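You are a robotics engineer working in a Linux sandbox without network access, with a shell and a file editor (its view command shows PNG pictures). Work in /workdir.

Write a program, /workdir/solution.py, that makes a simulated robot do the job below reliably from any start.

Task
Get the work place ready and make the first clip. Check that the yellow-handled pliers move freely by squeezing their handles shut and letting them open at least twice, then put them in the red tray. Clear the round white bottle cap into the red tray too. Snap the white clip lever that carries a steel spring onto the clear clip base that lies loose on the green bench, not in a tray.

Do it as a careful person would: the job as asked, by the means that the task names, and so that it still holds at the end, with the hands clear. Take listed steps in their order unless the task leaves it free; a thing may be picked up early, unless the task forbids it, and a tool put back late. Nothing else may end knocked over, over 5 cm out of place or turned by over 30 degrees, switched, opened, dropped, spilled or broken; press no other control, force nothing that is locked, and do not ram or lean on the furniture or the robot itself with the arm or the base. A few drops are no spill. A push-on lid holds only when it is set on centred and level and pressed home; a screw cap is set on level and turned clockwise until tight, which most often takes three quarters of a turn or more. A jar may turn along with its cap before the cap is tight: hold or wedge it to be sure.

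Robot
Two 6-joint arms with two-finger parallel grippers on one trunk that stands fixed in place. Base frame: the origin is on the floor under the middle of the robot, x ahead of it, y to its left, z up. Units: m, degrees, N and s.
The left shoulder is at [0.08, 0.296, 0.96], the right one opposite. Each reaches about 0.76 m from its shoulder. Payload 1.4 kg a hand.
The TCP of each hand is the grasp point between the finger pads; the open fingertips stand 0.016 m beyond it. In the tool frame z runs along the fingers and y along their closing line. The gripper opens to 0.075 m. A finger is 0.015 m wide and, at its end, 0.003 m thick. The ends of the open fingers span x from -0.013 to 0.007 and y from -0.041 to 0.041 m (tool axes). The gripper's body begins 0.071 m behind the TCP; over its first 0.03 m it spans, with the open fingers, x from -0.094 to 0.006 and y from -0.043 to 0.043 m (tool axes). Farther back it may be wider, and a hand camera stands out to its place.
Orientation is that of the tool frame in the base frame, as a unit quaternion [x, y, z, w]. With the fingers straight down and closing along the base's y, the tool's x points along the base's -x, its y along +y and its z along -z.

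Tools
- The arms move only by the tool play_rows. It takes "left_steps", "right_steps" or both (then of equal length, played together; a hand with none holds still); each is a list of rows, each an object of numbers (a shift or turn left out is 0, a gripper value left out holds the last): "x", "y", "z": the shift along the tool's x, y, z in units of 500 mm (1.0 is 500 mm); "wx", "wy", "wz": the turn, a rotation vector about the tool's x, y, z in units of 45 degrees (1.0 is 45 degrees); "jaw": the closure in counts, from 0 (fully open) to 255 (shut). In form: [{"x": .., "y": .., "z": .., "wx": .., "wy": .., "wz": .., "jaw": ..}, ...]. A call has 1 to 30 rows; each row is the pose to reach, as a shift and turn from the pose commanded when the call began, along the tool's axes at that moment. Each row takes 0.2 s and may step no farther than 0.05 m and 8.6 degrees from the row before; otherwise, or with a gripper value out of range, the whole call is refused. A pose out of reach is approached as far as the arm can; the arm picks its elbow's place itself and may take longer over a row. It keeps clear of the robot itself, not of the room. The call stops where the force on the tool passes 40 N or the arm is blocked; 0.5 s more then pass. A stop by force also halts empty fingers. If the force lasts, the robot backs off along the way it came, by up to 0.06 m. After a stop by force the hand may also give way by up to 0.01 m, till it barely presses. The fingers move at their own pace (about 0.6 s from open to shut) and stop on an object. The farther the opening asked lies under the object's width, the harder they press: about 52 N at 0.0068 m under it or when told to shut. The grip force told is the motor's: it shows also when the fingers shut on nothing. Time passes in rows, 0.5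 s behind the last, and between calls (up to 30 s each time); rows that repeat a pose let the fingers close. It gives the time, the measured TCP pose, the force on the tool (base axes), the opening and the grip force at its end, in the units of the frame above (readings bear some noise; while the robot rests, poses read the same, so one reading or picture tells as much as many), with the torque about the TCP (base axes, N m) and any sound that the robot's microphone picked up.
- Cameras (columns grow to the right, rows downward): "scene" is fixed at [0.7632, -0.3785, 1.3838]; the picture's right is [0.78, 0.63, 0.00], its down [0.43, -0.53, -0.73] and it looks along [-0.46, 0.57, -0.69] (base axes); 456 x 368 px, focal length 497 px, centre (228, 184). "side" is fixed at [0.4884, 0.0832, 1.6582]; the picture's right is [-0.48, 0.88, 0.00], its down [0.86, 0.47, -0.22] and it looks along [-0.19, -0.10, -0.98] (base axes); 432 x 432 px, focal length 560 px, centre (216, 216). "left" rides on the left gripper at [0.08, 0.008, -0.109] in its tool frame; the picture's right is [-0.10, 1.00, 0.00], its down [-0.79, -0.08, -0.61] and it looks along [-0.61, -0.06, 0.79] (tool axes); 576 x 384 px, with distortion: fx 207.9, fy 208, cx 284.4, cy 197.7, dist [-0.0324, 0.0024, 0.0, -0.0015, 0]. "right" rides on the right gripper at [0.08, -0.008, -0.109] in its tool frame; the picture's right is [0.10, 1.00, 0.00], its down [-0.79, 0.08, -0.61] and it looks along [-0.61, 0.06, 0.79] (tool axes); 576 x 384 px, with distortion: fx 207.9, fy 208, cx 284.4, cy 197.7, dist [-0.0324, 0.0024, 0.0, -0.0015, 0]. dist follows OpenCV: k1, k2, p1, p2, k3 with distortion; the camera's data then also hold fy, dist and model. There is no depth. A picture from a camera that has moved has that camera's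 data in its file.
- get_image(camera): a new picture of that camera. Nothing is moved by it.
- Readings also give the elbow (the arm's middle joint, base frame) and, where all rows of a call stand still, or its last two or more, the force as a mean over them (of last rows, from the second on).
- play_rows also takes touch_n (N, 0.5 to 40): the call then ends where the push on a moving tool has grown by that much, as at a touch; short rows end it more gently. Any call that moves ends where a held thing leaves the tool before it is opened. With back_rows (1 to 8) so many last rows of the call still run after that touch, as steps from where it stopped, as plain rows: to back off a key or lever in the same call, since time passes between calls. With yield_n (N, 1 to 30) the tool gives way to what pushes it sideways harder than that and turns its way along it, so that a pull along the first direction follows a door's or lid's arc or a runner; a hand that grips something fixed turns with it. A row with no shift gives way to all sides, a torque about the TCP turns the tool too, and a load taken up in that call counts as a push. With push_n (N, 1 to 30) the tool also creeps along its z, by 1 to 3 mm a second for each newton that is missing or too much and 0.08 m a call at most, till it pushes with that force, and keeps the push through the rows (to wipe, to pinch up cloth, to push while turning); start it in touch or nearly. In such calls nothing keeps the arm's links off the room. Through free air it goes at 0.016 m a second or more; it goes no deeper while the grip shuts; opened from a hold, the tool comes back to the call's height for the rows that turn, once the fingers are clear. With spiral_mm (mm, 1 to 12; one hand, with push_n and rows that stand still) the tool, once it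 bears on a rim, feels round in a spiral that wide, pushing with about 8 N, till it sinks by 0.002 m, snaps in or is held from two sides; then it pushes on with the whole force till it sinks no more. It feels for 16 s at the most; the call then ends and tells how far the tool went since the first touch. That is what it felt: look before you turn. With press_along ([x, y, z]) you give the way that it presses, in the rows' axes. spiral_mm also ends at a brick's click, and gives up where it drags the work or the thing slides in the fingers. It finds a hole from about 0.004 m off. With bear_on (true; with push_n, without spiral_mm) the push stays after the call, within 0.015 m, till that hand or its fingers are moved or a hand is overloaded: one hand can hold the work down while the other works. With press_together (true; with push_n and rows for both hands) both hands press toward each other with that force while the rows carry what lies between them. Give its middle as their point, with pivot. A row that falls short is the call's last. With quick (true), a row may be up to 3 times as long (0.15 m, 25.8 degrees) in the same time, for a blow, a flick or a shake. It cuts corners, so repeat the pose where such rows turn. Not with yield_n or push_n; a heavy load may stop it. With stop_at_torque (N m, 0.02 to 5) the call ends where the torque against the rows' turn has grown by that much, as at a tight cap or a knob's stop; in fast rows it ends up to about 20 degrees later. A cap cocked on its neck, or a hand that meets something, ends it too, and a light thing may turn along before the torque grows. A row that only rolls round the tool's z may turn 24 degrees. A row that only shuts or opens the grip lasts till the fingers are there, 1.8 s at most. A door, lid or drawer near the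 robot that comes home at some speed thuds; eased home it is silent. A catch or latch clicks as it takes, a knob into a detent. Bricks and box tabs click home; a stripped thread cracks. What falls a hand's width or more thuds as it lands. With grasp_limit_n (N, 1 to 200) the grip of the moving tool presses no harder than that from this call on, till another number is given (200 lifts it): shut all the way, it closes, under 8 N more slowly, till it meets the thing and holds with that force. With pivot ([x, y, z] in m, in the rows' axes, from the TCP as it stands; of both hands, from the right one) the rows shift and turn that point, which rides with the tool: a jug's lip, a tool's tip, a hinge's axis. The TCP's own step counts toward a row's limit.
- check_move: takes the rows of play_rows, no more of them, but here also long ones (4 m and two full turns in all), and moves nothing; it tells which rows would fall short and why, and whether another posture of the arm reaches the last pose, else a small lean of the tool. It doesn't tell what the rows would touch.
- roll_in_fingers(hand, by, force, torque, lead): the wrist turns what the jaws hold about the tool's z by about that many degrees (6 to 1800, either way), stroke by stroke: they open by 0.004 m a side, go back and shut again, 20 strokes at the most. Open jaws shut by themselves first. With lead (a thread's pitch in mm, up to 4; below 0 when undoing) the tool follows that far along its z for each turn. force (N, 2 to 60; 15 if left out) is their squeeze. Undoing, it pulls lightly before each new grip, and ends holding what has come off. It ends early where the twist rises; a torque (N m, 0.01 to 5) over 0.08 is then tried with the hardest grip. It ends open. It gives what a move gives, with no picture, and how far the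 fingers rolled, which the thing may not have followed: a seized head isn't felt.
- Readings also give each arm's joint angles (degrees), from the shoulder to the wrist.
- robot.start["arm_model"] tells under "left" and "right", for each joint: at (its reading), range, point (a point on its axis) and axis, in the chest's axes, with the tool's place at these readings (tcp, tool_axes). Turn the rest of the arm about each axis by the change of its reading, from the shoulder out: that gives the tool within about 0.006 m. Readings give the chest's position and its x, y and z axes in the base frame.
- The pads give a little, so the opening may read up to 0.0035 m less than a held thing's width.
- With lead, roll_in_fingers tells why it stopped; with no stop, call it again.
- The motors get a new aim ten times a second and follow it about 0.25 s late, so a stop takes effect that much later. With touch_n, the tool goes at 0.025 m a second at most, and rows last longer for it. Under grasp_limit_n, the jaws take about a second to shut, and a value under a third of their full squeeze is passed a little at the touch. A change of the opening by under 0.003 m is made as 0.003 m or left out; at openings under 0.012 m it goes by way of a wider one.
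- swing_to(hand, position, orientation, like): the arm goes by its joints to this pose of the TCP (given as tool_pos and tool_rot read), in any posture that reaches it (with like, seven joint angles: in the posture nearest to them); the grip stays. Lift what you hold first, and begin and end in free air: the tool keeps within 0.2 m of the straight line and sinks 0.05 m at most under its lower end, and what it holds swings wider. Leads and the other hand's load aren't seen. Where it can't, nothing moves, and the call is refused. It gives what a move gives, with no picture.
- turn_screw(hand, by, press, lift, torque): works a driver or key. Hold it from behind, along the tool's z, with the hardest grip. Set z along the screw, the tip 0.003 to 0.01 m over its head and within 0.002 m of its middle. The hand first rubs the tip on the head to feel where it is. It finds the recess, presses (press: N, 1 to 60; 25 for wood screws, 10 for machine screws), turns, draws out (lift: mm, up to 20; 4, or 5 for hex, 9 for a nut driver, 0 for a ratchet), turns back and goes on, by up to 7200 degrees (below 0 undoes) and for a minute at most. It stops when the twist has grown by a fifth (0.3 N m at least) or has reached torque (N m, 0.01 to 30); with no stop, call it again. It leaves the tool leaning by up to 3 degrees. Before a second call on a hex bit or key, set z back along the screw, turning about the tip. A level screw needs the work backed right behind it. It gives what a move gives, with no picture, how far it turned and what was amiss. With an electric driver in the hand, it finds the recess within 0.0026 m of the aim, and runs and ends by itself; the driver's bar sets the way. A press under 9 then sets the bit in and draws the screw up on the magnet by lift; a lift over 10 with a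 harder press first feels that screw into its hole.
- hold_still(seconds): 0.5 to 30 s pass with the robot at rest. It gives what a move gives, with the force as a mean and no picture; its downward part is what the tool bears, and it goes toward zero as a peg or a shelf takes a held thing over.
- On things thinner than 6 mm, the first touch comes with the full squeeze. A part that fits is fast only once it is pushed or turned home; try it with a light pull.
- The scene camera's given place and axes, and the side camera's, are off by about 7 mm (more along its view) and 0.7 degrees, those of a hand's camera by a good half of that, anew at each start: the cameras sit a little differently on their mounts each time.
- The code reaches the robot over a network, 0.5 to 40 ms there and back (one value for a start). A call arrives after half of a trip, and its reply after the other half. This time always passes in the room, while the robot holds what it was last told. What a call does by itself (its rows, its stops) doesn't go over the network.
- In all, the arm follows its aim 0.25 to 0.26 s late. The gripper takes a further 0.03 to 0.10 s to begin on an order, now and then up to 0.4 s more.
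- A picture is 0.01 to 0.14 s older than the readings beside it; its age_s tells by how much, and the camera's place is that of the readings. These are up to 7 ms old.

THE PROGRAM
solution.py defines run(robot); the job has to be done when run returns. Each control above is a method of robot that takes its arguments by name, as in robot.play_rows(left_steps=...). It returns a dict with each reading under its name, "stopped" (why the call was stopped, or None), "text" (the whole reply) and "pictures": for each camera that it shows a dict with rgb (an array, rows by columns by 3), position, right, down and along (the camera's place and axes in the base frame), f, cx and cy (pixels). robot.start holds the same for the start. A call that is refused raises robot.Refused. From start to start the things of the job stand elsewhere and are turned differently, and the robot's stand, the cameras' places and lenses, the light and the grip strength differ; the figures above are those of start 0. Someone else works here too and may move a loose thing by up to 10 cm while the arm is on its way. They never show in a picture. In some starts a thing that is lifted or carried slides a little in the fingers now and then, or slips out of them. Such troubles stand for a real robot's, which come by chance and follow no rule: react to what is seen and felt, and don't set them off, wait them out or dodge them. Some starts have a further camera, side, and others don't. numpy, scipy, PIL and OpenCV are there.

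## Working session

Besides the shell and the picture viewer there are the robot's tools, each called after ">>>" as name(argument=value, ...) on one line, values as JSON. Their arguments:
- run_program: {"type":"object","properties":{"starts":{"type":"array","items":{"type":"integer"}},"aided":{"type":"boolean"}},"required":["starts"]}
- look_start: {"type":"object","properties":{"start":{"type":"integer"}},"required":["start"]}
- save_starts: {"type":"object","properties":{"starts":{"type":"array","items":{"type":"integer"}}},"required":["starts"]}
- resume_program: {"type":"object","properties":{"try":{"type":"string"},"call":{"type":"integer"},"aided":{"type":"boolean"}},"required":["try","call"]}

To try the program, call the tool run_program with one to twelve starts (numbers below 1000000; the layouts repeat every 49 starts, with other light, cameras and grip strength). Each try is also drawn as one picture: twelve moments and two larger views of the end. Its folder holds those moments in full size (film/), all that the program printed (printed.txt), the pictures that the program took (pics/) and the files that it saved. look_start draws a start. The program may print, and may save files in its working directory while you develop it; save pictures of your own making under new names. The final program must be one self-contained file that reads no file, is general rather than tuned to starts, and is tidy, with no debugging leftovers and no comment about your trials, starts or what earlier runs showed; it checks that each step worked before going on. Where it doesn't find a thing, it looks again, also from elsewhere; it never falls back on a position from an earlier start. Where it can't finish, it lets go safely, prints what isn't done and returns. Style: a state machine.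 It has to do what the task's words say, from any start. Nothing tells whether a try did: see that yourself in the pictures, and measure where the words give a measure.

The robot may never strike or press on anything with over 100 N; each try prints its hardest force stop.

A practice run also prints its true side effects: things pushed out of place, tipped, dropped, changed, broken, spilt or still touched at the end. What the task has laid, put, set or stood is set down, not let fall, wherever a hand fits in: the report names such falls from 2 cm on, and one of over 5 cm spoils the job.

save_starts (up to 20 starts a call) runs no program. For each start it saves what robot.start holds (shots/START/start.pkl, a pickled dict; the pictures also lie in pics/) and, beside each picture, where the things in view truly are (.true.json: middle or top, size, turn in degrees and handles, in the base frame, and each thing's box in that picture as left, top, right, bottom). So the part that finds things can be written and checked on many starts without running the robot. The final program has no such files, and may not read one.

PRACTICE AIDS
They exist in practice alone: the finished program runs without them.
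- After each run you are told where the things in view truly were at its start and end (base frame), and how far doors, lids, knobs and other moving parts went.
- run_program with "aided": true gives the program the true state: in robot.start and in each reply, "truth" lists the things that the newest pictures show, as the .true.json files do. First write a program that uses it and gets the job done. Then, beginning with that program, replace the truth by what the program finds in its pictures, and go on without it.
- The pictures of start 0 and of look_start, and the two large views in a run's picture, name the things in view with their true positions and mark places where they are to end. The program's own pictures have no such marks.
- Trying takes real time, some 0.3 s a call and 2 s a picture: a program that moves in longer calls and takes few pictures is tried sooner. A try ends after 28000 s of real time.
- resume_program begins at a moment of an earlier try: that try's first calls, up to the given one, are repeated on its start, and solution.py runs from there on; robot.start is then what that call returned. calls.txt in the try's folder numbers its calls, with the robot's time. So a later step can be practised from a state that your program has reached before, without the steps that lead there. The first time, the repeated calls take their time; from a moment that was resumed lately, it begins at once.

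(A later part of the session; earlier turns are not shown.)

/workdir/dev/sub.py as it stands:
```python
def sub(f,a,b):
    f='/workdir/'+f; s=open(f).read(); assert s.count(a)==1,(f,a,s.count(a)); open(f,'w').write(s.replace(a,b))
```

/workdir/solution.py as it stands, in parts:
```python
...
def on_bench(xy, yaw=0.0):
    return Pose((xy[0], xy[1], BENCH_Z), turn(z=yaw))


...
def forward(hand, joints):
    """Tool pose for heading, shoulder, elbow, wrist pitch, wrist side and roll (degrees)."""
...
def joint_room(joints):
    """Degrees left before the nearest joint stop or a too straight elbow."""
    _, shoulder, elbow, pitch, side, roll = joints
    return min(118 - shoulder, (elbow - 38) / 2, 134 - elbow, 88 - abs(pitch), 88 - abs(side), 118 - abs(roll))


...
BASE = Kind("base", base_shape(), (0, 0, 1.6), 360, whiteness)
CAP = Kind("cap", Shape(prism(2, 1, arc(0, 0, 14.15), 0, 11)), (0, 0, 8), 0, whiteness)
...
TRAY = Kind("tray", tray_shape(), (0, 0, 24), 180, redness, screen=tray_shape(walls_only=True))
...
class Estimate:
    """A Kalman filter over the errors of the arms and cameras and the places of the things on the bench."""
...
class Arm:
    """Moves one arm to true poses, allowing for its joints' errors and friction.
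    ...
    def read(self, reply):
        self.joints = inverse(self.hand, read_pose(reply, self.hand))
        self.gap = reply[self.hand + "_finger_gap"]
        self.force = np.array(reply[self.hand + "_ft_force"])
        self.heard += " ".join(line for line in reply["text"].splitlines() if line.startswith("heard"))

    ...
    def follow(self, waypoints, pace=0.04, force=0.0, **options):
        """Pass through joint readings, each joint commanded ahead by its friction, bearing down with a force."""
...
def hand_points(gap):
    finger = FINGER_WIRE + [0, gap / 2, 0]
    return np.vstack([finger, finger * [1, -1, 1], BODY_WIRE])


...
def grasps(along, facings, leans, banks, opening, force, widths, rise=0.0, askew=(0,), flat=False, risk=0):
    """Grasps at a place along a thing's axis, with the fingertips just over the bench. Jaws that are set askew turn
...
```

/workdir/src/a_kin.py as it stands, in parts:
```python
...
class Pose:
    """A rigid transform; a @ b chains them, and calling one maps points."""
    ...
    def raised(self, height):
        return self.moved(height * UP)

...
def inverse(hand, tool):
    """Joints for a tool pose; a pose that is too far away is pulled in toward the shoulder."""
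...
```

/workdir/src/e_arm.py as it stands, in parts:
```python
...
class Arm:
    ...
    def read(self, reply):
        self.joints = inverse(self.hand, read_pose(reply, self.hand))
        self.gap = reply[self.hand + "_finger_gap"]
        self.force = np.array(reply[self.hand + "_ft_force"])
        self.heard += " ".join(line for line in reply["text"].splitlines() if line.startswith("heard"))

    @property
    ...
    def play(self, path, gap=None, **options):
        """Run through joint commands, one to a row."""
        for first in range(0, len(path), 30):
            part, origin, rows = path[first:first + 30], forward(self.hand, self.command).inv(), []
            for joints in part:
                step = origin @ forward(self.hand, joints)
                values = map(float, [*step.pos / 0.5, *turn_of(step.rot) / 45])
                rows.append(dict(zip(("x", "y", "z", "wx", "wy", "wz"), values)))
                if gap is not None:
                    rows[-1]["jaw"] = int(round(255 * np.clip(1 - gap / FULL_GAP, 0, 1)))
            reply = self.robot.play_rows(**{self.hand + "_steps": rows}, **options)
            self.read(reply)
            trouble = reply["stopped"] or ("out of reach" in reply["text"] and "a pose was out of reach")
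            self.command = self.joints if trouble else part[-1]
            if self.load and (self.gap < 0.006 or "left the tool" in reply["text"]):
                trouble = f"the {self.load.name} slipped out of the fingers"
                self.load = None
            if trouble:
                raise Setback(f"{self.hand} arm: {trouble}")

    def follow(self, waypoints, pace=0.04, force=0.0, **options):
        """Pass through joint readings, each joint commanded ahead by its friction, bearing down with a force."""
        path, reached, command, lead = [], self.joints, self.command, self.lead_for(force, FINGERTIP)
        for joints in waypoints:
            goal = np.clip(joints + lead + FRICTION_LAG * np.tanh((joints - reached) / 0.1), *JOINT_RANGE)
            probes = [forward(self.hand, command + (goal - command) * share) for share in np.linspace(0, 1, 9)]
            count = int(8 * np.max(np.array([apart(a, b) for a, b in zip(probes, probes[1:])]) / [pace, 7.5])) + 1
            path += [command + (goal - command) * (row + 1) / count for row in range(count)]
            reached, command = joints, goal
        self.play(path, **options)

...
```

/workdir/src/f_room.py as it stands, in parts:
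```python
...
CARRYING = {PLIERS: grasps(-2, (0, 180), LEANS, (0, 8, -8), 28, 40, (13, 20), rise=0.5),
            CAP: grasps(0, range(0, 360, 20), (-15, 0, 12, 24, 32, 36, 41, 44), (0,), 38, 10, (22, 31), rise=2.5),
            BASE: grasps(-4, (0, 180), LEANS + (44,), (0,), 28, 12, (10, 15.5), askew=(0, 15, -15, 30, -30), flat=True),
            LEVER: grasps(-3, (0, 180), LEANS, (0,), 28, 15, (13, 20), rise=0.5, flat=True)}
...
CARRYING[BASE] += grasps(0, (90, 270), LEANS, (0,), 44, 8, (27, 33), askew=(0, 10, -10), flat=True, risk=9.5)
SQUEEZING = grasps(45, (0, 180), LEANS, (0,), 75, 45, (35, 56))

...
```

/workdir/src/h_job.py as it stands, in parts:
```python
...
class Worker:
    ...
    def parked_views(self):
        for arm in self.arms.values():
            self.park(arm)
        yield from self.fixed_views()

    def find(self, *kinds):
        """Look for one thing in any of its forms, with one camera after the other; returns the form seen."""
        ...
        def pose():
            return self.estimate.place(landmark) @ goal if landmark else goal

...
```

View /workdir/runs/056_start1034/film.png

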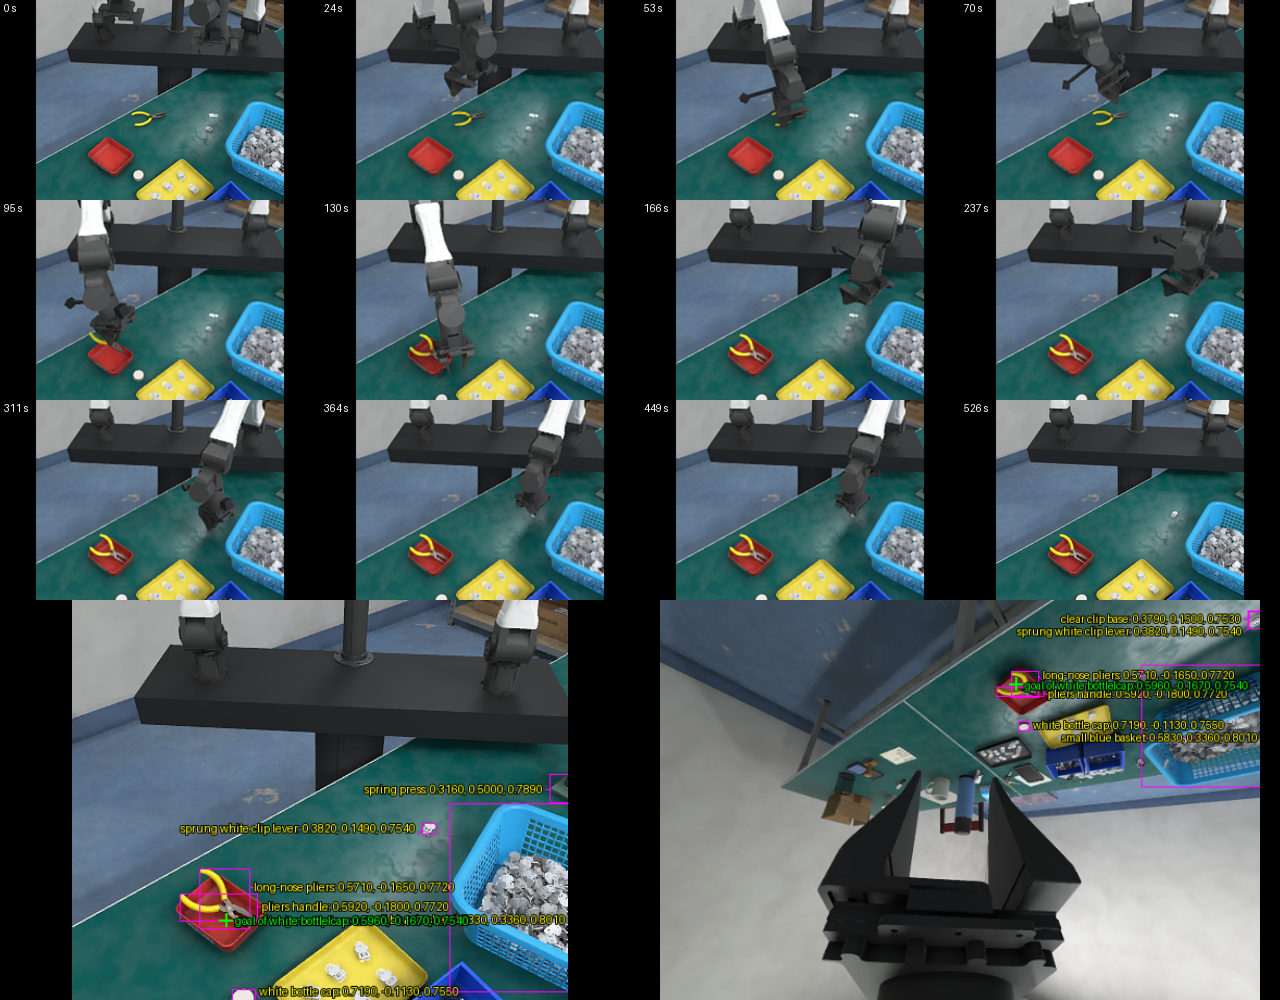

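```bash
cd /workdir && cat src/a_kin.py | sed -n 1,140p; python - <<'E'
import json,numpy as np,solution as S
np.set_printoptions(precision=1,suppress=True)
j=json.load(open('runs/056_start1035/pics/017_right.json')); print(j.keys())
cam=np.array([0.08,-0.008,-0.109]); R=np.array([[0.10,1.0,0],[-0.79,0.08,-0.61],[-0.61,0.06,0.79]]).T
u,_,vt=np.linalg.svd(R); R=u@vt
import glob
for f in sorted(glob.glob('runs/056_start1035/pics/*_right.json')):
    j=json.load(open(f)); W=np.array([j['right'],j['down'],j['along']]).T@R.T
    p=np.array(j['position'])-W@cam
    print(f[-14:-11],(p*1000).round(),S.inverse('right',S.Pose(p,W)))
E
```

```text
"""Checks the pliers, clears them and the bottle cap into the red tray, and snaps the first clip together."""
from collections import Counter, namedtuple
from copy import copy
from enum import Enum
from functools import lru_cache
from itertools import chain, product

import cv2
import numpy as np
from scipy import ndimage
from scipy.spatial import cKDTree
from scipy.spatial.transform import Rotation

MM = 1e-3
UP = np.array([0.0, 0.0, 1.0])
BENCH_Z = 0.75
HANDS = ("left", "right")


class Setback(Exception):
    """A step did not work as planned."""


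# ---------------------------------------------------------------- kinematics

ARM_ROOT = {"left": np.array([0.06, 0.3, 0.9598]), "right": np.array([0.06, -0.3, 0.9598])}
SHOULDER_OUT, UPPER_ARM, WRIST_LINK = 0.02, 0.264, 0.074
FOREARM = np.array([0.245, 0.0, 0.06])
WRIST_TO_TCP = np.array([0.044, 0.0, 0.1663])
FINGERS_DOWN = np.diag([-1.0, 1.0, -1.0])
FULL_GAP = 0.075
TIP_Z = 0.016


def turn(x=0.0, y=0.0, z=0.0):
    """Rotation matrix of a rotation vector given in degrees."""
    return cv2.Rodrigues(np.radians(np.array([x, y, z], float)))[0]


def turn_of(rot):
    return Rotation.from_matrix(rot).as_rotvec(degrees=True)


def wrap(degrees):
    return (degrees + 180.0) % 360.0 - 180.0


def heading(vector):
    return np.degrees(np.arctan2(vector[1], vector[0]))


class Pose:
    """A rigid transform; a @ b chains them, and calling one maps points."""

    def __init__(self, pos=(0.0, 0.0, 0.0), rot=None):
        self.pos = np.array(pos, float)
        self.rot = np.eye(3) if rot is None else rot

    def __matmul__(self, other):
        return Pose(self(other.pos), self.rot @ other.rot)

    def __call__(self, points):
        return np.asarray(points) @ self.rot.T + self.pos

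    def inv(self):
        return Pose(-self.pos @ self.rot, self.rot.T)

    def moved(self, shift):
        return Pose(self.pos + shift, self.rot)

    def raised(self, height):
        return self.moved(height * UP)

    @property
    def yaw(self):
        return heading(self.rot[:, 0])


def apart(one, other):
    """Distance (m) and turn (degrees) between two poses."""
    return np.linalg.norm(one.pos - other.pos), np.linalg.norm(turn_of(one.rot @ other.rot.T))


def on_bench(xy, yaw=0.0):
    return Pose((xy[0], xy[1], BENCH_Z), turn(z=yaw))


def read_pose(reply, hand):
    return Pose(reply[hand + "_tool_pos"], Rotation.from_quat(reply[hand + "_tool_rot"]).as_matrix())


def forward(hand, joints):
    """Tool pose for heading, shoulder, elbow, wrist pitch, wrist side and roll (degrees)."""
    swing, shoulder, elbow, pitch, side, roll = joints
    plane, lean = turn(z=swing), turn(y=shoulder + elbow + pitch - 180)
    wrist = (SHOULDER_OUT * np.eye(3)[0] + UPPER_ARM * turn(y=shoulder)[:, 2]
             + turn(y=shoulder + elbow - 90) @ FOREARM - WRIST_LINK * lean[:, 2])
    rot = plane @ lean @ turn(x=side) @ turn(z=roll) @ FINGERS_DOWN
    return Pose(ARM_ROOT[hand] + plane @ wrist + rot @ WRIST_TO_TCP, rot)


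def inverse(hand, tool):
    """Joints for a tool pose; a pose that is too far away is pulled in toward the shoulder."""
    wrist = tool.pos - tool.rot @ WRIST_TO_TCP - ARM_ROOT[hand]
    swing = heading(wrist)
    m = turn(z=-swing) @ tool.rot @ FINGERS_DOWN
    lean, side, roll = np.arctan2(m[0, 2], m[2, 2]), np.arcsin(-m[1, 2]), np.arctan2(m[1, 0], m[1, 1])
    out = np.hypot(*wrist[:2]) - SHOULDER_OUT + WRIST_LINK * np.sin(lean)
    up = wrist[2] + WRIST_LINK * np.cos(lean)
    fore = np.linalg.norm(FOREARM)
    bend = np.arccos(np.clip((out ** 2 + up ** 2 - UPPER_ARM ** 2 - fore ** 2) / (2 * UPPER_ARM * fore), -1, 0.94))
    shoulder = np.arctan2(out, up) - np.arctan2(fore * np.sin(bend), UPPER_ARM + fore * np.cos(bend))
    elbow = bend + np.arctan2(FOREARM[2], FOREARM[0])
    return np.r_[swing, np.degrees([shoulder, elbow, lean + np.pi - shoulder - elbow, side, roll])]


def joint_room(joints):
    """Degrees left before the nearest joint stop or a too straight elbow."""
    _, shoulder, elbow, pitch, side, roll = joints
    return min(118 - shoulder, (elbow - 38) / 2, 134 - elbow, 88 - abs(pitch), 88 - abs(side), 118 - abs(roll))

dict_keys(['position', 'right', 'down', 'along', 'f', 'cx', 'cy', 'fy', 'dist', 'model', 'age_s'])
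000 [ 303. -139.  969.] [ 29.   12.1  93.7  73.8   0.4 -29.1]
017 [419. -93. 896.] [32.3 32.9 80.4 56.8  0.4 24.6]
020 [ 423. -126.  876.] [ 19.8  33.3  85.   60.3  -0.1 -70.2]
023 [412. -47. 869.] [35.4 35.3 82.7 47.8  3.8 10.6]
025 [409. -41. 816.] [36.2 39.3 88.8 37.5  3.6  9.9]
027 [407. -41. 790.] [36.4 41.2 92.1 31.8  3.3  9.3]
033 [408. -41. 774.] [36.3 43.1 92.9 29.2  3.3  9.4]
047 [407. -40. 774.] [36.4 42.7 93.8 28.   3.5  9.6]
069 [410. -42. 885.] [36.2 33.6 82.  49.2  2.9  9.4]
071 [439.  -7. 870.] [36.1 28.7 98.2 18.6  7.3 10.6]
074 [441. -12. 821.] [ 35.6  33.1 104.    7.8   6.7   9.5]
076 [438. -10. 798.] [ 35.8  35.9 105.7   3.3   7.5   9.9]
083 [439.  -9. 784.] [ 35.7  38.  106.3   0.4   7.8  10.1]
096 [440.  -9. 784.] [ 35.7  37.8 106.7  -0.4   7.9  10.1]
103 [ 571. -187.  837.] [ 11.8  53.5  59.   48.7  -5.5 -29.3]
126 [ 572. -192.  890.] [ 11.4  52.   49.9  58.9  -5.7 -29.4]
129 [587. -78. 868.] [ 26.   53.9  54.7  42.6 -20.5 -41.5]
131 [589. -75. 823.] [ 26.2  56.1  61.2  33.  -21.  -41.7]
133 [587. -75. 796.] [ 26.2  58.1  63.6  29.  -20.6 -41.6]
136 [588. -75. 782.] [ 26.2  59.4  64.5  26.7 -20.7 -41.6]
145 [587. -76. 784.] [ 26.2  59.2  64.2  27.4 -20.6 -41.7]
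152 [ 580. -212.  827.] [ 14.6  62.2  45.5  68.5 -30.3 -95.2]
186 [ 396. -101.  895.] [33.3 27.1 89.7 52.8 -0.2 23.5]
189 [ 552. -222.  865.] [ 14.3  50.8  58.1  67.2 -30.3 -95. ]
191 [ 549. -224.  814.] [ 14.2  52.8  66.2  57.4 -30.5 -94.9]
193 [ 548. -222.  790.] [ 14.5  55.   67.7  54.1 -30.6 -95.1]
200 [ 546. -240.  869.] [ 4.7 36.1 84.  34.1 15.  32.8]
213 [ 394. -102.  894.] [33.5 26.5 90.5 52.4 -0.3 23.5]
215 [473.  17. 868.] [36.4 45.4 67.7 42.1  8.6 19.9]
217 [475.  18. 818.] [36.3 49.2 72.7 33.3  8.8 20.4]
219 [476.  17. 795.] [36.2 51.4 74.2 29.9  9.  20.7]
226 [470.  11. 873.] [33.6 31.9 96.4 10.7 16.3 19.9]
228 [476.  13. 824.] [33.2 37.8 99.4  1.  17.1 20.5]
230 [473.  11. 798.] [ 33.2  40.8 100.9  -2.6  17.1  20.4]
246 [476.  14. 874.] [33.4 39.4 79.5 31.  20.4 35.7]
248 [478.  14. 821.] [33.2 43.8 84.5 21.4 20.6 35.9]
250 [478.  13. 798.] [33.1 46.2 86.1 17.8 20.6 36.1]
260 [474.  17. 876.] [36.2 35.8 86.2 21.7  5.5  6.2]
262 [473.  18. 821.] [36.3 40.9 90.7 12.5  5.7  6.4]
264 [472.  15. 799.] [36.1 43.1 92.4  8.9  5.7  5.9]
282 [476.  18. 872.] [36.2 45.8 66.3 42.7  9.  20. ]
284 [475.  17. 818.] [36.1 49.2 72.6 33.7  9.2 20.4]
286 [479.  20. 797.] [36.1 51.7 73.1 30.2  9.2 20.8]
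293 [470.  10. 869.] [33.4 32.3 96.4 10.9 16.7 20.2]
295 [474.  11. 825.] [ 33.2  37.3 100.1   1.1  16.6  19.7]
297 [471.   9. 799.] [ 33.3  40.1 101.8  -2.9  16.4  19.2]
311 [474.  20. 871.] [36.9 45.3 67.4 41.1  3.7  5.1]
314 [480.  19. 818.] [36.4 49.2 73.  31.3  4.   5.6]
316 [479.  19. 798.] [36.4 50.8 75.  27.7  4.1  5.6]
```

```bash
cd /workdir && cp solution.py old/solution_056.py && cp -r src old/src11 && cat src/[a-z]_*.py > solution.py && cat >> solution.py <<'E'

def run(robot):
    np.set_printoptions(precision=2,suppress=True)
    est=Estimate(); a=Arm("right",robot,est)
    L=np.array([20,25,85,60,0,-70.0])
    def show(t): print(t,'joints',a.joints,'cmd-joints',a.command-a.joints,a.force)
    def swing():
        p=forward("right",a.joints)
        r=robot.swing_to(hand="right",position=[float(v) for v in p.pos],orientation=[float(v) for v in Rotation.from_matrix(p.rot).as_quat()],like=a.last["right_joint angles"])
        a.command=a.joints; a.read(r); print(r["text"][:300]); show('swung')
    old=a.read
    def rd(r): a.last=r; old(r)
    a.read=rd
    a.follow([L]); show('look')
    a.follow([np.array([14.6,50,45,80,-30,-95.])]); show('far')
    for shift in ([0.03,0.01,0],[0.06,0.015,0]):
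        try:
            p=forward("right",a.command); d=p.rot.T@np.array(shift)
            rows=[dict(zip("xyz",map(float,d*k/0.5))) for k in (0.33,0.66,1)]
            r=robot.play_rows(right_steps=rows); a.read(r); print(r["stopped"],r["text"][:500])
            a.command=a.joints; show('out')
        except Exception as e: print(e)
    a.follow([L]); show('look after out')
    swing()
    a.follow([np.array([14.6,50,55,70,-30,-95.])]); show('far')
    a.follow([L]); show('look after swing')
    a.command=a.command+[0,-6,9,-4,0,0]; a.follow([np.array([14.6,45,65,70,-30,-95.])]); show('desynced')
    swing()
    a.follow([L]); show('look after swing 2')
E
```

```text
(no output)
```

>>> resume_program(try="runs/056_start1035", call=1, aided=true)

```text
start 1035: the program ran to its end; ended at 17 s after 11 calls; force stops 0; side effects: none; picture: runs/057_start1035/film.png
truly, at the start (base frame, m): pliers handle middle [0.44, -0.047, 0.755], turned to -0.0 degrees (shut 0.0, open 18.0); long-nose pliers middle [0.425, -0.026, 0.755], turned -131.0 degrees; reject tray top [0.564, -0.206, 0.754], turned 151.0 degrees; white bottle cap middle [0.596, -0.091, 0.755], turned -43.0 degrees; clear clip base middle [0.511, 0.016, 0.753], turned 58.0 degrees; sprung white clip lever middle [0.416, 0.09, 0.754], turned -135.0 degrees; red reject tray middle [0.564, -0.206, 0.764], turned 151.0 degrees; small blue basket middle [0.548, 0.301, 0.801], turned 151.0 degrees; clip thumb lever middle [0.601, 0.003, 0.758], turned to -0.0 degrees (shut 0.0, open 8.0); finished spring clip middle [0.599, 0.001, 0.757], turned -159.0 degrees; clip thumb lever middle [0.638, 0.036, 0.758], turned to -0.0 degrees (shut 0.0, open 8.0); finished spring clip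 middle [0.636, 0.034, 0.757], turned -132.0 degrees; clip thumb lever middle [0.635, -0.031, 0.758], turned to -0.0 degrees (shut 0.0, open 8.0); yellow parts tray middle [0.653, -0.012, 0.759], turned 135.0 degrees; spring press middle [0.281, 0.465, 0.789], turned 135.0 degrees; clip thumb lever middle [0.67, 0.004, 0.758], turned to -0.0 degrees (shut 0.0, open 8.0)
truly, at the end (base frame, m): pliers handle middle [0.44, -0.047, 0.755], turned to -0.0 degrees (shut 0.0, open 18.0); long-nose pliers middle [0.425, -0.026, 0.755], turned -131.0 degrees; reject tray top [0.564, -0.206, 0.754], turned 151.0 degrees; white bottle cap middle [0.596, -0.091, 0.755], turned -43.0 degrees; clear clip base middle [0.511, 0.016, 0.753], turned 58.0 degrees; red reject tray middle [0.564, -0.206, 0.764], turned 151.0 degrees; sprung white clip lever middle [0.416, 0.09, 0.754], turned -135.0 degrees; clip thumb lever middle [0.601, 0.003, 0.758], turned to -0.0 degrees (shut 0.0, open 8.0); finished spring clip middle [0.599, 0.001, 0.757], turned -159.0 degrees; clip thumb lever middle [0.635, -0.031, 0.758], turned to -0.0 degrees (shut 0.0, open 8.0); finished spring clip middle [0.634, -0.034, 0.757], turned -127.0 degrees; clip thumb lever middle [0.666, -0.062, 0.758], turned to -0.0 degrees (shut 0.0, open 8.0); finished spring clip middle [0.665, -0.064, 0.757], turned -99.0 degrees; yellow parts tray middle [0.653, -0.012, 0.759], turned 135.0 degrees; clip thumb lever middle [0.638, 0.036, 0.758], turned to -0.0 degrees (shut 0.0, open 8.0); finished spring clip middle [0.636, 0.034, 0.757], turned -132.0 degrees
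truly, parts that move: pliers handle turns from 0 (shut) to 18 (open) degrees: -0 at the start, -0 to -0 on the way, -0 at the end; clip thumb lever turns from 0 (shut) to 8 (open) degrees: -0 at the start, -0 to -0 on the way, -0 at the end; clip thumb lever turns from 0 (shut) to 8 (open) degrees: -0 at the start, -0 to -0 on the way, -0 at the end; clip thumb lever turns from 0 (shut) to 8 (open) degrees: -0 at the start, -0 to -0 on the way, -0 at the end; clip thumb lever turns from 0 (shut) to 8 (open) degrees: -0 at the start, -0 to -0 on the way, -0 at the end; clip thumb lever turns from 0 (shut) to 8 (open) degrees: -0 at the start, -0 to -0 on the way, -0 at the end; clip thumb lever turns from 0 (shut) to 8 (open) degrees: -0 at the start, -0 to -0 on the way, -0 at the end
les: [33.3, 19.6, 0.0, 84.0, 76.9, 90.5, 33.1]
left_elbow: [0.1511, 0.24, 1.2091]
right_tool_pos: [0.6282, -0.1998, 0.9482]
right_tool_rot: [0.65, 0.695, -0.006, 0.308]
right_ft_force: [-15.4, -7.2, -9.7]
right_torque: [0.47, -1.77, 0.04]
right_finger_gap: 0.0751
right_grip_force: 0.
out joints [ 14.51  55.89  33.71  69.81 -30.05 -95.09] cmd-joints [0. 0. 0. 0. 0. 0.] [-15.4  -7.2  -9.7]
None time: 5.5
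left_tool_pos: [0.3163, 0.1044, 0.969]
left_tool_rot: [0.002, 1.0, 0.006, -0.003]
left_ft_force: [0.2, 0.4, 0.1]
left_torque: [0.01, 0.01, 0.0]
left_finger_gap: 0.0751
left_grip_force: 0.1
left_joint angles: [33.3, 19.6, 0.0, 84.0, 76.9, 90.5, 33.1]
left_elbow: [0.1511, 0.24, 1.2091]
right_tool_pos: [0.637, -0.1978, 0.9434]
right_tool_rot: [0.65, 0.691, 0.005, 0.315]
right_ft_force: [-15.5, -7.2, -10.1]
right_torque: [0.58, -2.05, -0.02]
right_finger_gap: 0.0751
right_grip_force: 0.1
r
out joints [ 14.48  56.77  33.71  67.3  -30.04 -94.94] cmd-joints [0. 0. 0. 0. 0. 0.] [-15.5  -7.2 -10.1]
look after out joints [ 19.89  28.87  73.59  81.02   1.38 -70.16] cmd-joints [  0.36  -4.62  11.86 -21.3   -1.03   0.46] [8.7 3.2 0.1]
time: 8.4
left_tool_pos: [0.3163, 0.1044, 0.969]
left_tool_rot: [0.002, 1.0, 0.006, -0.003]
left_ft_force: [0.5, 0.0, 0.2]
left_torque: [0.02, 0.01, -0.02]
left_finger_gap: 0.0751
left_grip_force: 0.1
left_joint angles: [33.3, 19.6, 0.0, 84.0, 76.9, 90.5, 33.1]
left_elbow: [0.1511, 0.24, 1.2091]
rig
swung joints [ 19.78  28.83  72.88  81.13   1.38 -70.21] cmd-joints [ 0.11  0.05  0.7  -0.11  0.    0.05] [6.9 2.1 1.6]
far joints [ 14.58  49.54  55.55  69.26 -29.93 -94.91] cmd-joints [-0.23  1.21 -1.    0.46 -0.42 -0.39] [-10.9  -3.   -1.8]
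look after swing joints [ 20.11  24.49  85.74  59.71  -0.01 -69.99] cmd-joints [ 0.14 -0.24 -0.29  0.01  0.36  0.29] [8.5 2.8 1.9]
desynced joints [ 14.78  52.93  51.26  77.28 -30.05 -95.09] cmd-joints [-0.43 -7.18 13.29 -7.   -0.3  -0.21] [-12.1  -3.4  -1.9]
time: 14.7
left_tool_pos: [0.3163, 0.1044, 0.969]
left_tool_rot: [0.002, 1.0, 0.006, -0.003]
left_ft_force: [-0.5, 0.2, -1.2]
left_torque: [0.03, -0.04, -0.02]
left_finger_gap: 0.0751
left_grip_force: 0.0
left_joint angles: [33.3, 19.6, 0.0, 84.0, 76.9, 90.5, 33.1]
left_elbow: [0.1511, 0.24, 1.2091]
swung joints [ 14.8   53.    50.74  77.39 -29.93 -95.1 ] cmd-joints [-0.02 -0.06  0.53 -0.11 -0.12  0.01] [-1.3 -0.6  0.3]
look after swing 2 joints [ 20.09  25.03  84.95  60.37  -0.26 -70.06] cmd-joints [ 0.16 -0.78  0.5  -0.65  0.61  0.36] [9.8 3.1 2.1]
```

```bash
cd /workdir && python - <<'E'
import sys; sys.path.insert(0,'dev')
from sub import sub
sub('src/e_arm.py','''        self.force = np.array(reply[self.hand + "_ft_force"])
''','''        self.force = np.array(reply[self.hand + "_ft_force"])
        self.posture = [float(angle) for angle in reply[self.hand + "_joint angles"]]
''')
sub('src/e_arm.py','''            self.command = self.joints if trouble else part[-1]
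''','''            self.command = part[-1]
            if trouble:
                self.stay()
''')
sub('src/e_arm.py','''    def follow(self, waypoints''','''    def stay(self):
        """Command the present pose outright: rows count from the commanded pose, which is unknown after a halt."""
        self.command, pose = self.joints, forward(self.hand, self.joints)
        self.read(self.robot.swing_to(hand=self.hand, position=pose.pos.tolist(), like=self.posture,
                                      orientation=Rotation.from_matrix(pose.rot).as_quat().tolist()))

    def follow(self, waypoints''')
sub('src/h_job.py','''        for arm in self.arms.values():
            for kind in (TRAY, BASE):
''','''        for arm in self.arms.values():
            if np.abs(arm.command - arm.joints).max() > 4:
                arm.stay()
            for kind in (TRAY, BASE):
''')
E
cat src/[a-z]_*.py > solution.py; python - <<'E'
import numpy as np, solution as S
np.set_printoptions(precision=1,suppress=True)
for xy in [(0.719,-0.113)]:
  for lean in (36,41,44,47,50):
    for rise in (2.5,5):
      best=[]
      for f in range(-40,70,10):
        g,=S.grasps(0,[f],[lean],[0],38,10,(22,31),rise=rise)
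        t=S.on_bench(xy)@g.tool
        q=S.inverse('right',t); short=np.linalg.norm(S.forward('right',q).pos-t.pos)
        best.append((S.joint_room(q)-short*1000,f,q.round(),round(short*1000,1),round((t(S.BODY_WIRE)[:,2].min()-.75)*1000,1),round((t(S.hand_points(.038))[:,2].min()-.75)*1000,1)))
      print(lean,rise,max(best,key=lambda b:b[0]))
E
cat src/d_*.py | sed -n 1,200p | grep -n "def \|class "
```

```text
36 2.5 (np.float64(-247.6548882082423), -40, array([ 11.,  77.,  34.,  93.,  27., 135.]), np.float64(230.8), np.float64(35.4), np.float64(3.3))
36 5 (np.float64(-247.7866818283472), -40, array([ 11.,  77.,  34.,  94.,  27., 135.]), np.float64(230.9), np.float64(37.9), np.float64(5.8))
41 2.5 (np.float64(-264.7897287070007), -40, array([ 10.,  78.,  34.,  97.,  30., 138.]), np.float64(245.0), np.float64(23.1), np.float64(3.3))
41 5 (np.float64(-264.88852658005567), -40, array([ 10.,  78.,  34.,  97.,  30., 138.]), np.float64(245.1), np.float64(25.6), np.float64(5.8))
44 2.5 (np.float64(-275.19333145339573), -40, array([ 10.,  79.,  34., 100.,  32., 140.]), np.float64(253.6), np.float64(15.6), np.float64(3.2))
44 5 (np.float64(-275.2698523305289), -40, array([ 10.,  78.,  34., 100.,  32., 140.]), np.float64(253.6), np.float64(18.1), np.float64(5.7))
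47 2.5 (np.float64(-285.664633498754), -40, array([  9.,  79.,  34., 102.,  34., 142.]), np.float64(262.1), np.float64(8.1), np.float64(3.2))
47 5 (np.float64(-285.71707390425127), -40, array([  9.,  79.,  34., 102.,  34., 142.]), np.float64(262.1), np.float64(10.6), np.float64(5.7))
50 2.5 (np.float64(-296.1808949124107), -40, array([  9.,  80.,  34., 105.,  35., 144.]), np.float64(270.5), np.float64(0.6), np.float64(0.6))
50 5 (np.float64(-296.2074995891874), -40, array([  9.,  80.,  34., 105.,  35., 144.]), np.float64(270.5), np.float64(3.1), np.float64(3.1))
8:def gravity_load(joints):
16:class Estimate:
19:    def __init__(self):
30:    def __getitem__(self, key):
33:    def reset(self, key, spread, value=0.0):
41:    def fade(self, hand, kept):
49:    def unsettle(self):
54:    def take_height(self, hand, residual, noise):
60:    def slopes(self, owners, function):
69:    def update(self, owners, residual, noise, gate=5.0):
84:    def bend(self, hand, joints):
87:    def tool(self, hand, joints):
91:    def joints_for(self, hand, tool):
96:    def lens(self, view):
101:    def camera(self, view):
104:    def knows(self, kind):
107:    def things(self):
110:    def place(self, kind):
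114:    def forget(self, kind):
117:    def expect(self, kind, pose, spread=0.05):
120:    def doubt(self, view, kind):
125:    def take_sighting(self, sighting):
128:        def residual():
139:    def take_fingertips(self, view):
149:        def tool_at(x):
159:class Eyes:
162:    def __init__(self, robot, estimate, arms):
169:    def view(self, name):
186:    def uncluttered(self, view, kind):
193:    def in_sight(self, view, kind):
196:    def track(self, view, kind):
```

```bash
cd /workdir && python - <<'E'
import numpy as np, solution as S
np.set_printoptions(precision=1,suppress=True)
for xy in [(0.719,-0.113)]:
  for lean in (36,41,44,47,49):
    for rise in (2.5,):
      best=[]
      for f in range(0,360,10):
        g,=S.grasps(0,[f],[lean],[0],38,10,(22,31),rise=rise)
        t=S.on_bench(xy)@g.tool
        q=S.inverse('right',t); short=np.linalg.norm(S.forward('right',q).pos-t.pos)
        q2=S.inverse('right',t.raised(.09))
        best.append((round(S.joint_room(q)-short*1000,1),f,q.round(),round(short*1000,1),round((t(S.BODY_WIRE)[:,2].min()-.75)*1000,1),round(g.cost,1),q2.round()))
      print(lean,rise,max(best,key=lambda b:b[0]))
E
sed -n 159,260p src/d_*.py
```

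```text
36 2.5 (np.float64(-44.8), 200, array([15., 77., 34., 33.,  3.,  4.]), np.float64(42.7), np.float64(35.4), 1.7, array([15., 68., 34., 42.,  3.,  4.]))
41 2.5 (np.float64(-24.5), 200, array([15., 78., 34., 27.,  3.,  4.]), np.float64(22.4), np.float64(23.1), 3.2, array([15., 69., 34., 37.,  3.,  4.]))
44 2.5 (np.float64(-12.9), 200, array([15., 79., 34., 24.,  3.,  3.]), np.float64(10.7), np.float64(15.6), 4.6, array([15., 69., 34., 33.,  3.,  3.]))
47 2.5 (np.float64(-1.9), 200, array([15., 79., 34., 19.,  4.,  3.]), np.float64(0.0), np.float64(8.1), 5.9, array([15., 70., 34., 30.,  4.,  3.]))
49 2.5 (np.float64(1.9), 200, array([15., 76., 42., 13.,  4.,  3.]), np.float64(0.0), np.float64(3.1), 6.9, array([15., 70., 34., 27.,  4.,  3.]))
class Eyes:
    """Takes pictures and keeps the estimate in step with them."""

    def __init__(self, robot, estimate, arms):
        self.robot, self.estimate, self.arms = robot, estimate, arms
        self.fixed = [name for name in ("side", "scene") if name in robot.start["pictures"]]
        self.mounts = {hand: read_pose(robot.start, hand).inv() @ View(hand, robot.start["pictures"][hand]).told
                       for hand in HANDS}
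        self.last_joints = {hand: np.zeros(6) for hand in HANDS}

    def view(self, name):
        """A picture in which the hand's own fingers, and what they hold, are masked."""
        view = View(name, self.robot.get_image(camera=name)["pictures"][name])
        view.mount = self.mounts.get(name, view.told)
        if name in HANDS:
            view.gap, view.joints = self.arms[name].gap, self.arms[name].joints
            moved = np.abs(view.joints - self.last_joints[name]).max()
            self.estimate.fade(name, np.exp(-np.sqrt(moved / 15)))
            self.last_joints[name] = view.joints
            if view.gap > 0.07:
                self.estimate.take_fingertips(view)
            arm, view.pose = self.arms[name], self.estimate.lens(view)
            view.hidden[int(view.pixels([0.006, 0, -0.03])[1]):] = 1
            view = view.without(fingers_at(Pose(), view.gap) + ([(arm.load.shape, arm.held)] if arm.load else []))
        view.pose = self.estimate.camera(view)
        return view

    def uncluttered(self, view, kind):
        """The view without the other things that stand before this one, or lie in it."""
        others = [(other.screen, self.estimate.place(other) @ other.rest)
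                  for other in self.estimate.things() if other is not kind]
        distance = np.linalg.norm(self.estimate.place(kind)(kind.mark) - view.pose.pos)
        return view.without(others, np.inf if kind is TRAY else distance)

    def in_sight(self, view, kind):
        return kind.share_shown(self.uncluttered(view, kind), self.estimate.place(kind)) > kind.least_shown

    def track(self, view, kind):
        """See a thing where it is expected, and learn from that."""
        if not self.estimate.knows(kind) or not self.in_sight(view, kind):
            return False
        radius, place = 0.006 + 2.5 * self.estimate.doubt(view, kind), self.estimate.place(kind)
        sighting = sighting_near(self.uncluttered(view, kind), kind, place, radius, LIKENESS_TO_TRACK)
        if sighting and view.name in HANDS and (opposite := sighting.right_way_round(1.3)) is not sighting:
            self.estimate.expect(kind, place @ Pose(rot=turn(z=180)), 0.008)
            sighting = opposite
        return self.learn(view, sighting)

    def misses(self, view, kind):
        """Whether the picture shows a thing's place with nothing like it there."""
        return self.in_sight(view, kind) and not sighting_near(
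            self.uncluttered(view, kind), kind, self.estimate.place(kind), 0.006, LIKENESS_OF_NOTHING)

    def search(self, view, kind, seen):
        """Look for a thing in any turn all over the work place, or the tray, but not where others have been seen."""
        taken = [(other.screen, self.estimate.place(other) @ other.rest) for other in seen
                 if other is not TRAY or kind in KINDS]
        area = (WORK_CENTRE, WORK_RADIUS) if kind in KINDS else (self.estimate.place(TRAY).pos, 0.06)
        sighting = sighting_anywhere(view.without(taken), kind, *area)
        if sighting:
            mark = sighting.pose(kind.mark)
            self.estimate.expect(kind, sighting.pose.moved(view.onto_height(mark, BENCH_Z + kind.mark[2]) - mark))
        return self.learn(view, sighting)

    def learn(self, view, sighting):
        if sighting is None or not self.estimate.take_sighting(sighting):
            return False
        view.pose = self.estimate.camera(view)
        return True

    def scan(self, view, wanted=()):
        """Track all known things, big ones first, and search for missing wanted ones; returns what was seen."""
        known = sorted(self.estimate.things(), key=lambda kind: -kind.radius)
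        seen = [kind for kind in known if self.track(view, kind)]
        for kind in wanted:
            if kind.name not in [other.name for other in seen] and self.search(view, kind, seen):
                seen.append(kind)
        return seen

    def lose(self, kind):
        self.estimate.forget(kind)
        raise Setback(f"no {kind.name} at the expected place")

    def watch(self, hand, kind, has_to_show=False, alone=False):
        """Look at the thing that a hand is making for; it is a setback if it lies otherwise than was thought."""
        view, before = self.view(hand), self.estimate.place(kind)
        seen = self.track(view, kind) if alone else kind in self.scan(view)
        if not seen and (has_to_show or self.misses(view, kind)):
            self.lose(kind)
        if apart(self.estimate.place(kind), before)[1] > 90:
            raise Setback(f"the {kind.name} lies the other way round")
        return view
```

```bash
cd /workdir && python - <<'E'
import sys; sys.path.insert(0,'dev')
from sub import sub
sub('src/f_room.py','''SQUEEZING = grasps(''','''# At the very end of the reach, the hand has to lean till its body is just over the bench.
CARRYING[CAP] += grasps(0, range(0, 360, 20), (48,), (0,), 38, 10, (22, 31), rise=2.5, risk=4.5)
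SQUEEZING = grasps(''')
E
cat src/[a-z]_*.py > solution.py && python -c "import solution as S; print(len(S.CARRYING[S.CAP]), S.CARRYING[S.CAP][-1].cost)" && awk 'length>120' solution.py; diff old/solution_056.py solution.py; tail -3 solution.py; grep -c "joint angles" runs/057_start1035/printed.txt; grep -i -m3 "reach" runs/057_start1035/printed.txt | cut -c1-300
```

```text
162 10.9
867a868
>         self.posture = [float(angle) for angle in reply[self.hand + "_joint angles"]]
887c888,890
<             self.command = self.joints if trouble else part[-1]
---
>             self.command = part[-1]
>             if trouble:
>                 self.stay()
893a897,902
>     def stay(self):
>         """Command the present pose outright: rows count from the commanded pose, which is unknown after a halt."""
>         self.command, pose = self.joints, forward(self.hand, self.joints)
>         self.read(self.robot.swing_to(hand=self.hand, position=pose.pos.tolist(), like=self.posture,
>                                       orientation=Rotation.from_matrix(pose.rot).as_quat().tolist()))
> 
1099a1109,1110
> # At the very end of the reach, the hand has to lean till its body is just over the bench.
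> CARRYING[CAP] += grasps(0, range(0, 360, 20), (48,), (0,), 38, 10, (22, 31), rise=2.5, risk=4.5)
1580a1592,1593
>             if np.abs(arm.command - arm.joints).max() > 4:
>                 arm.stay()

def run(robot):
    Job(robot).run()
4
```

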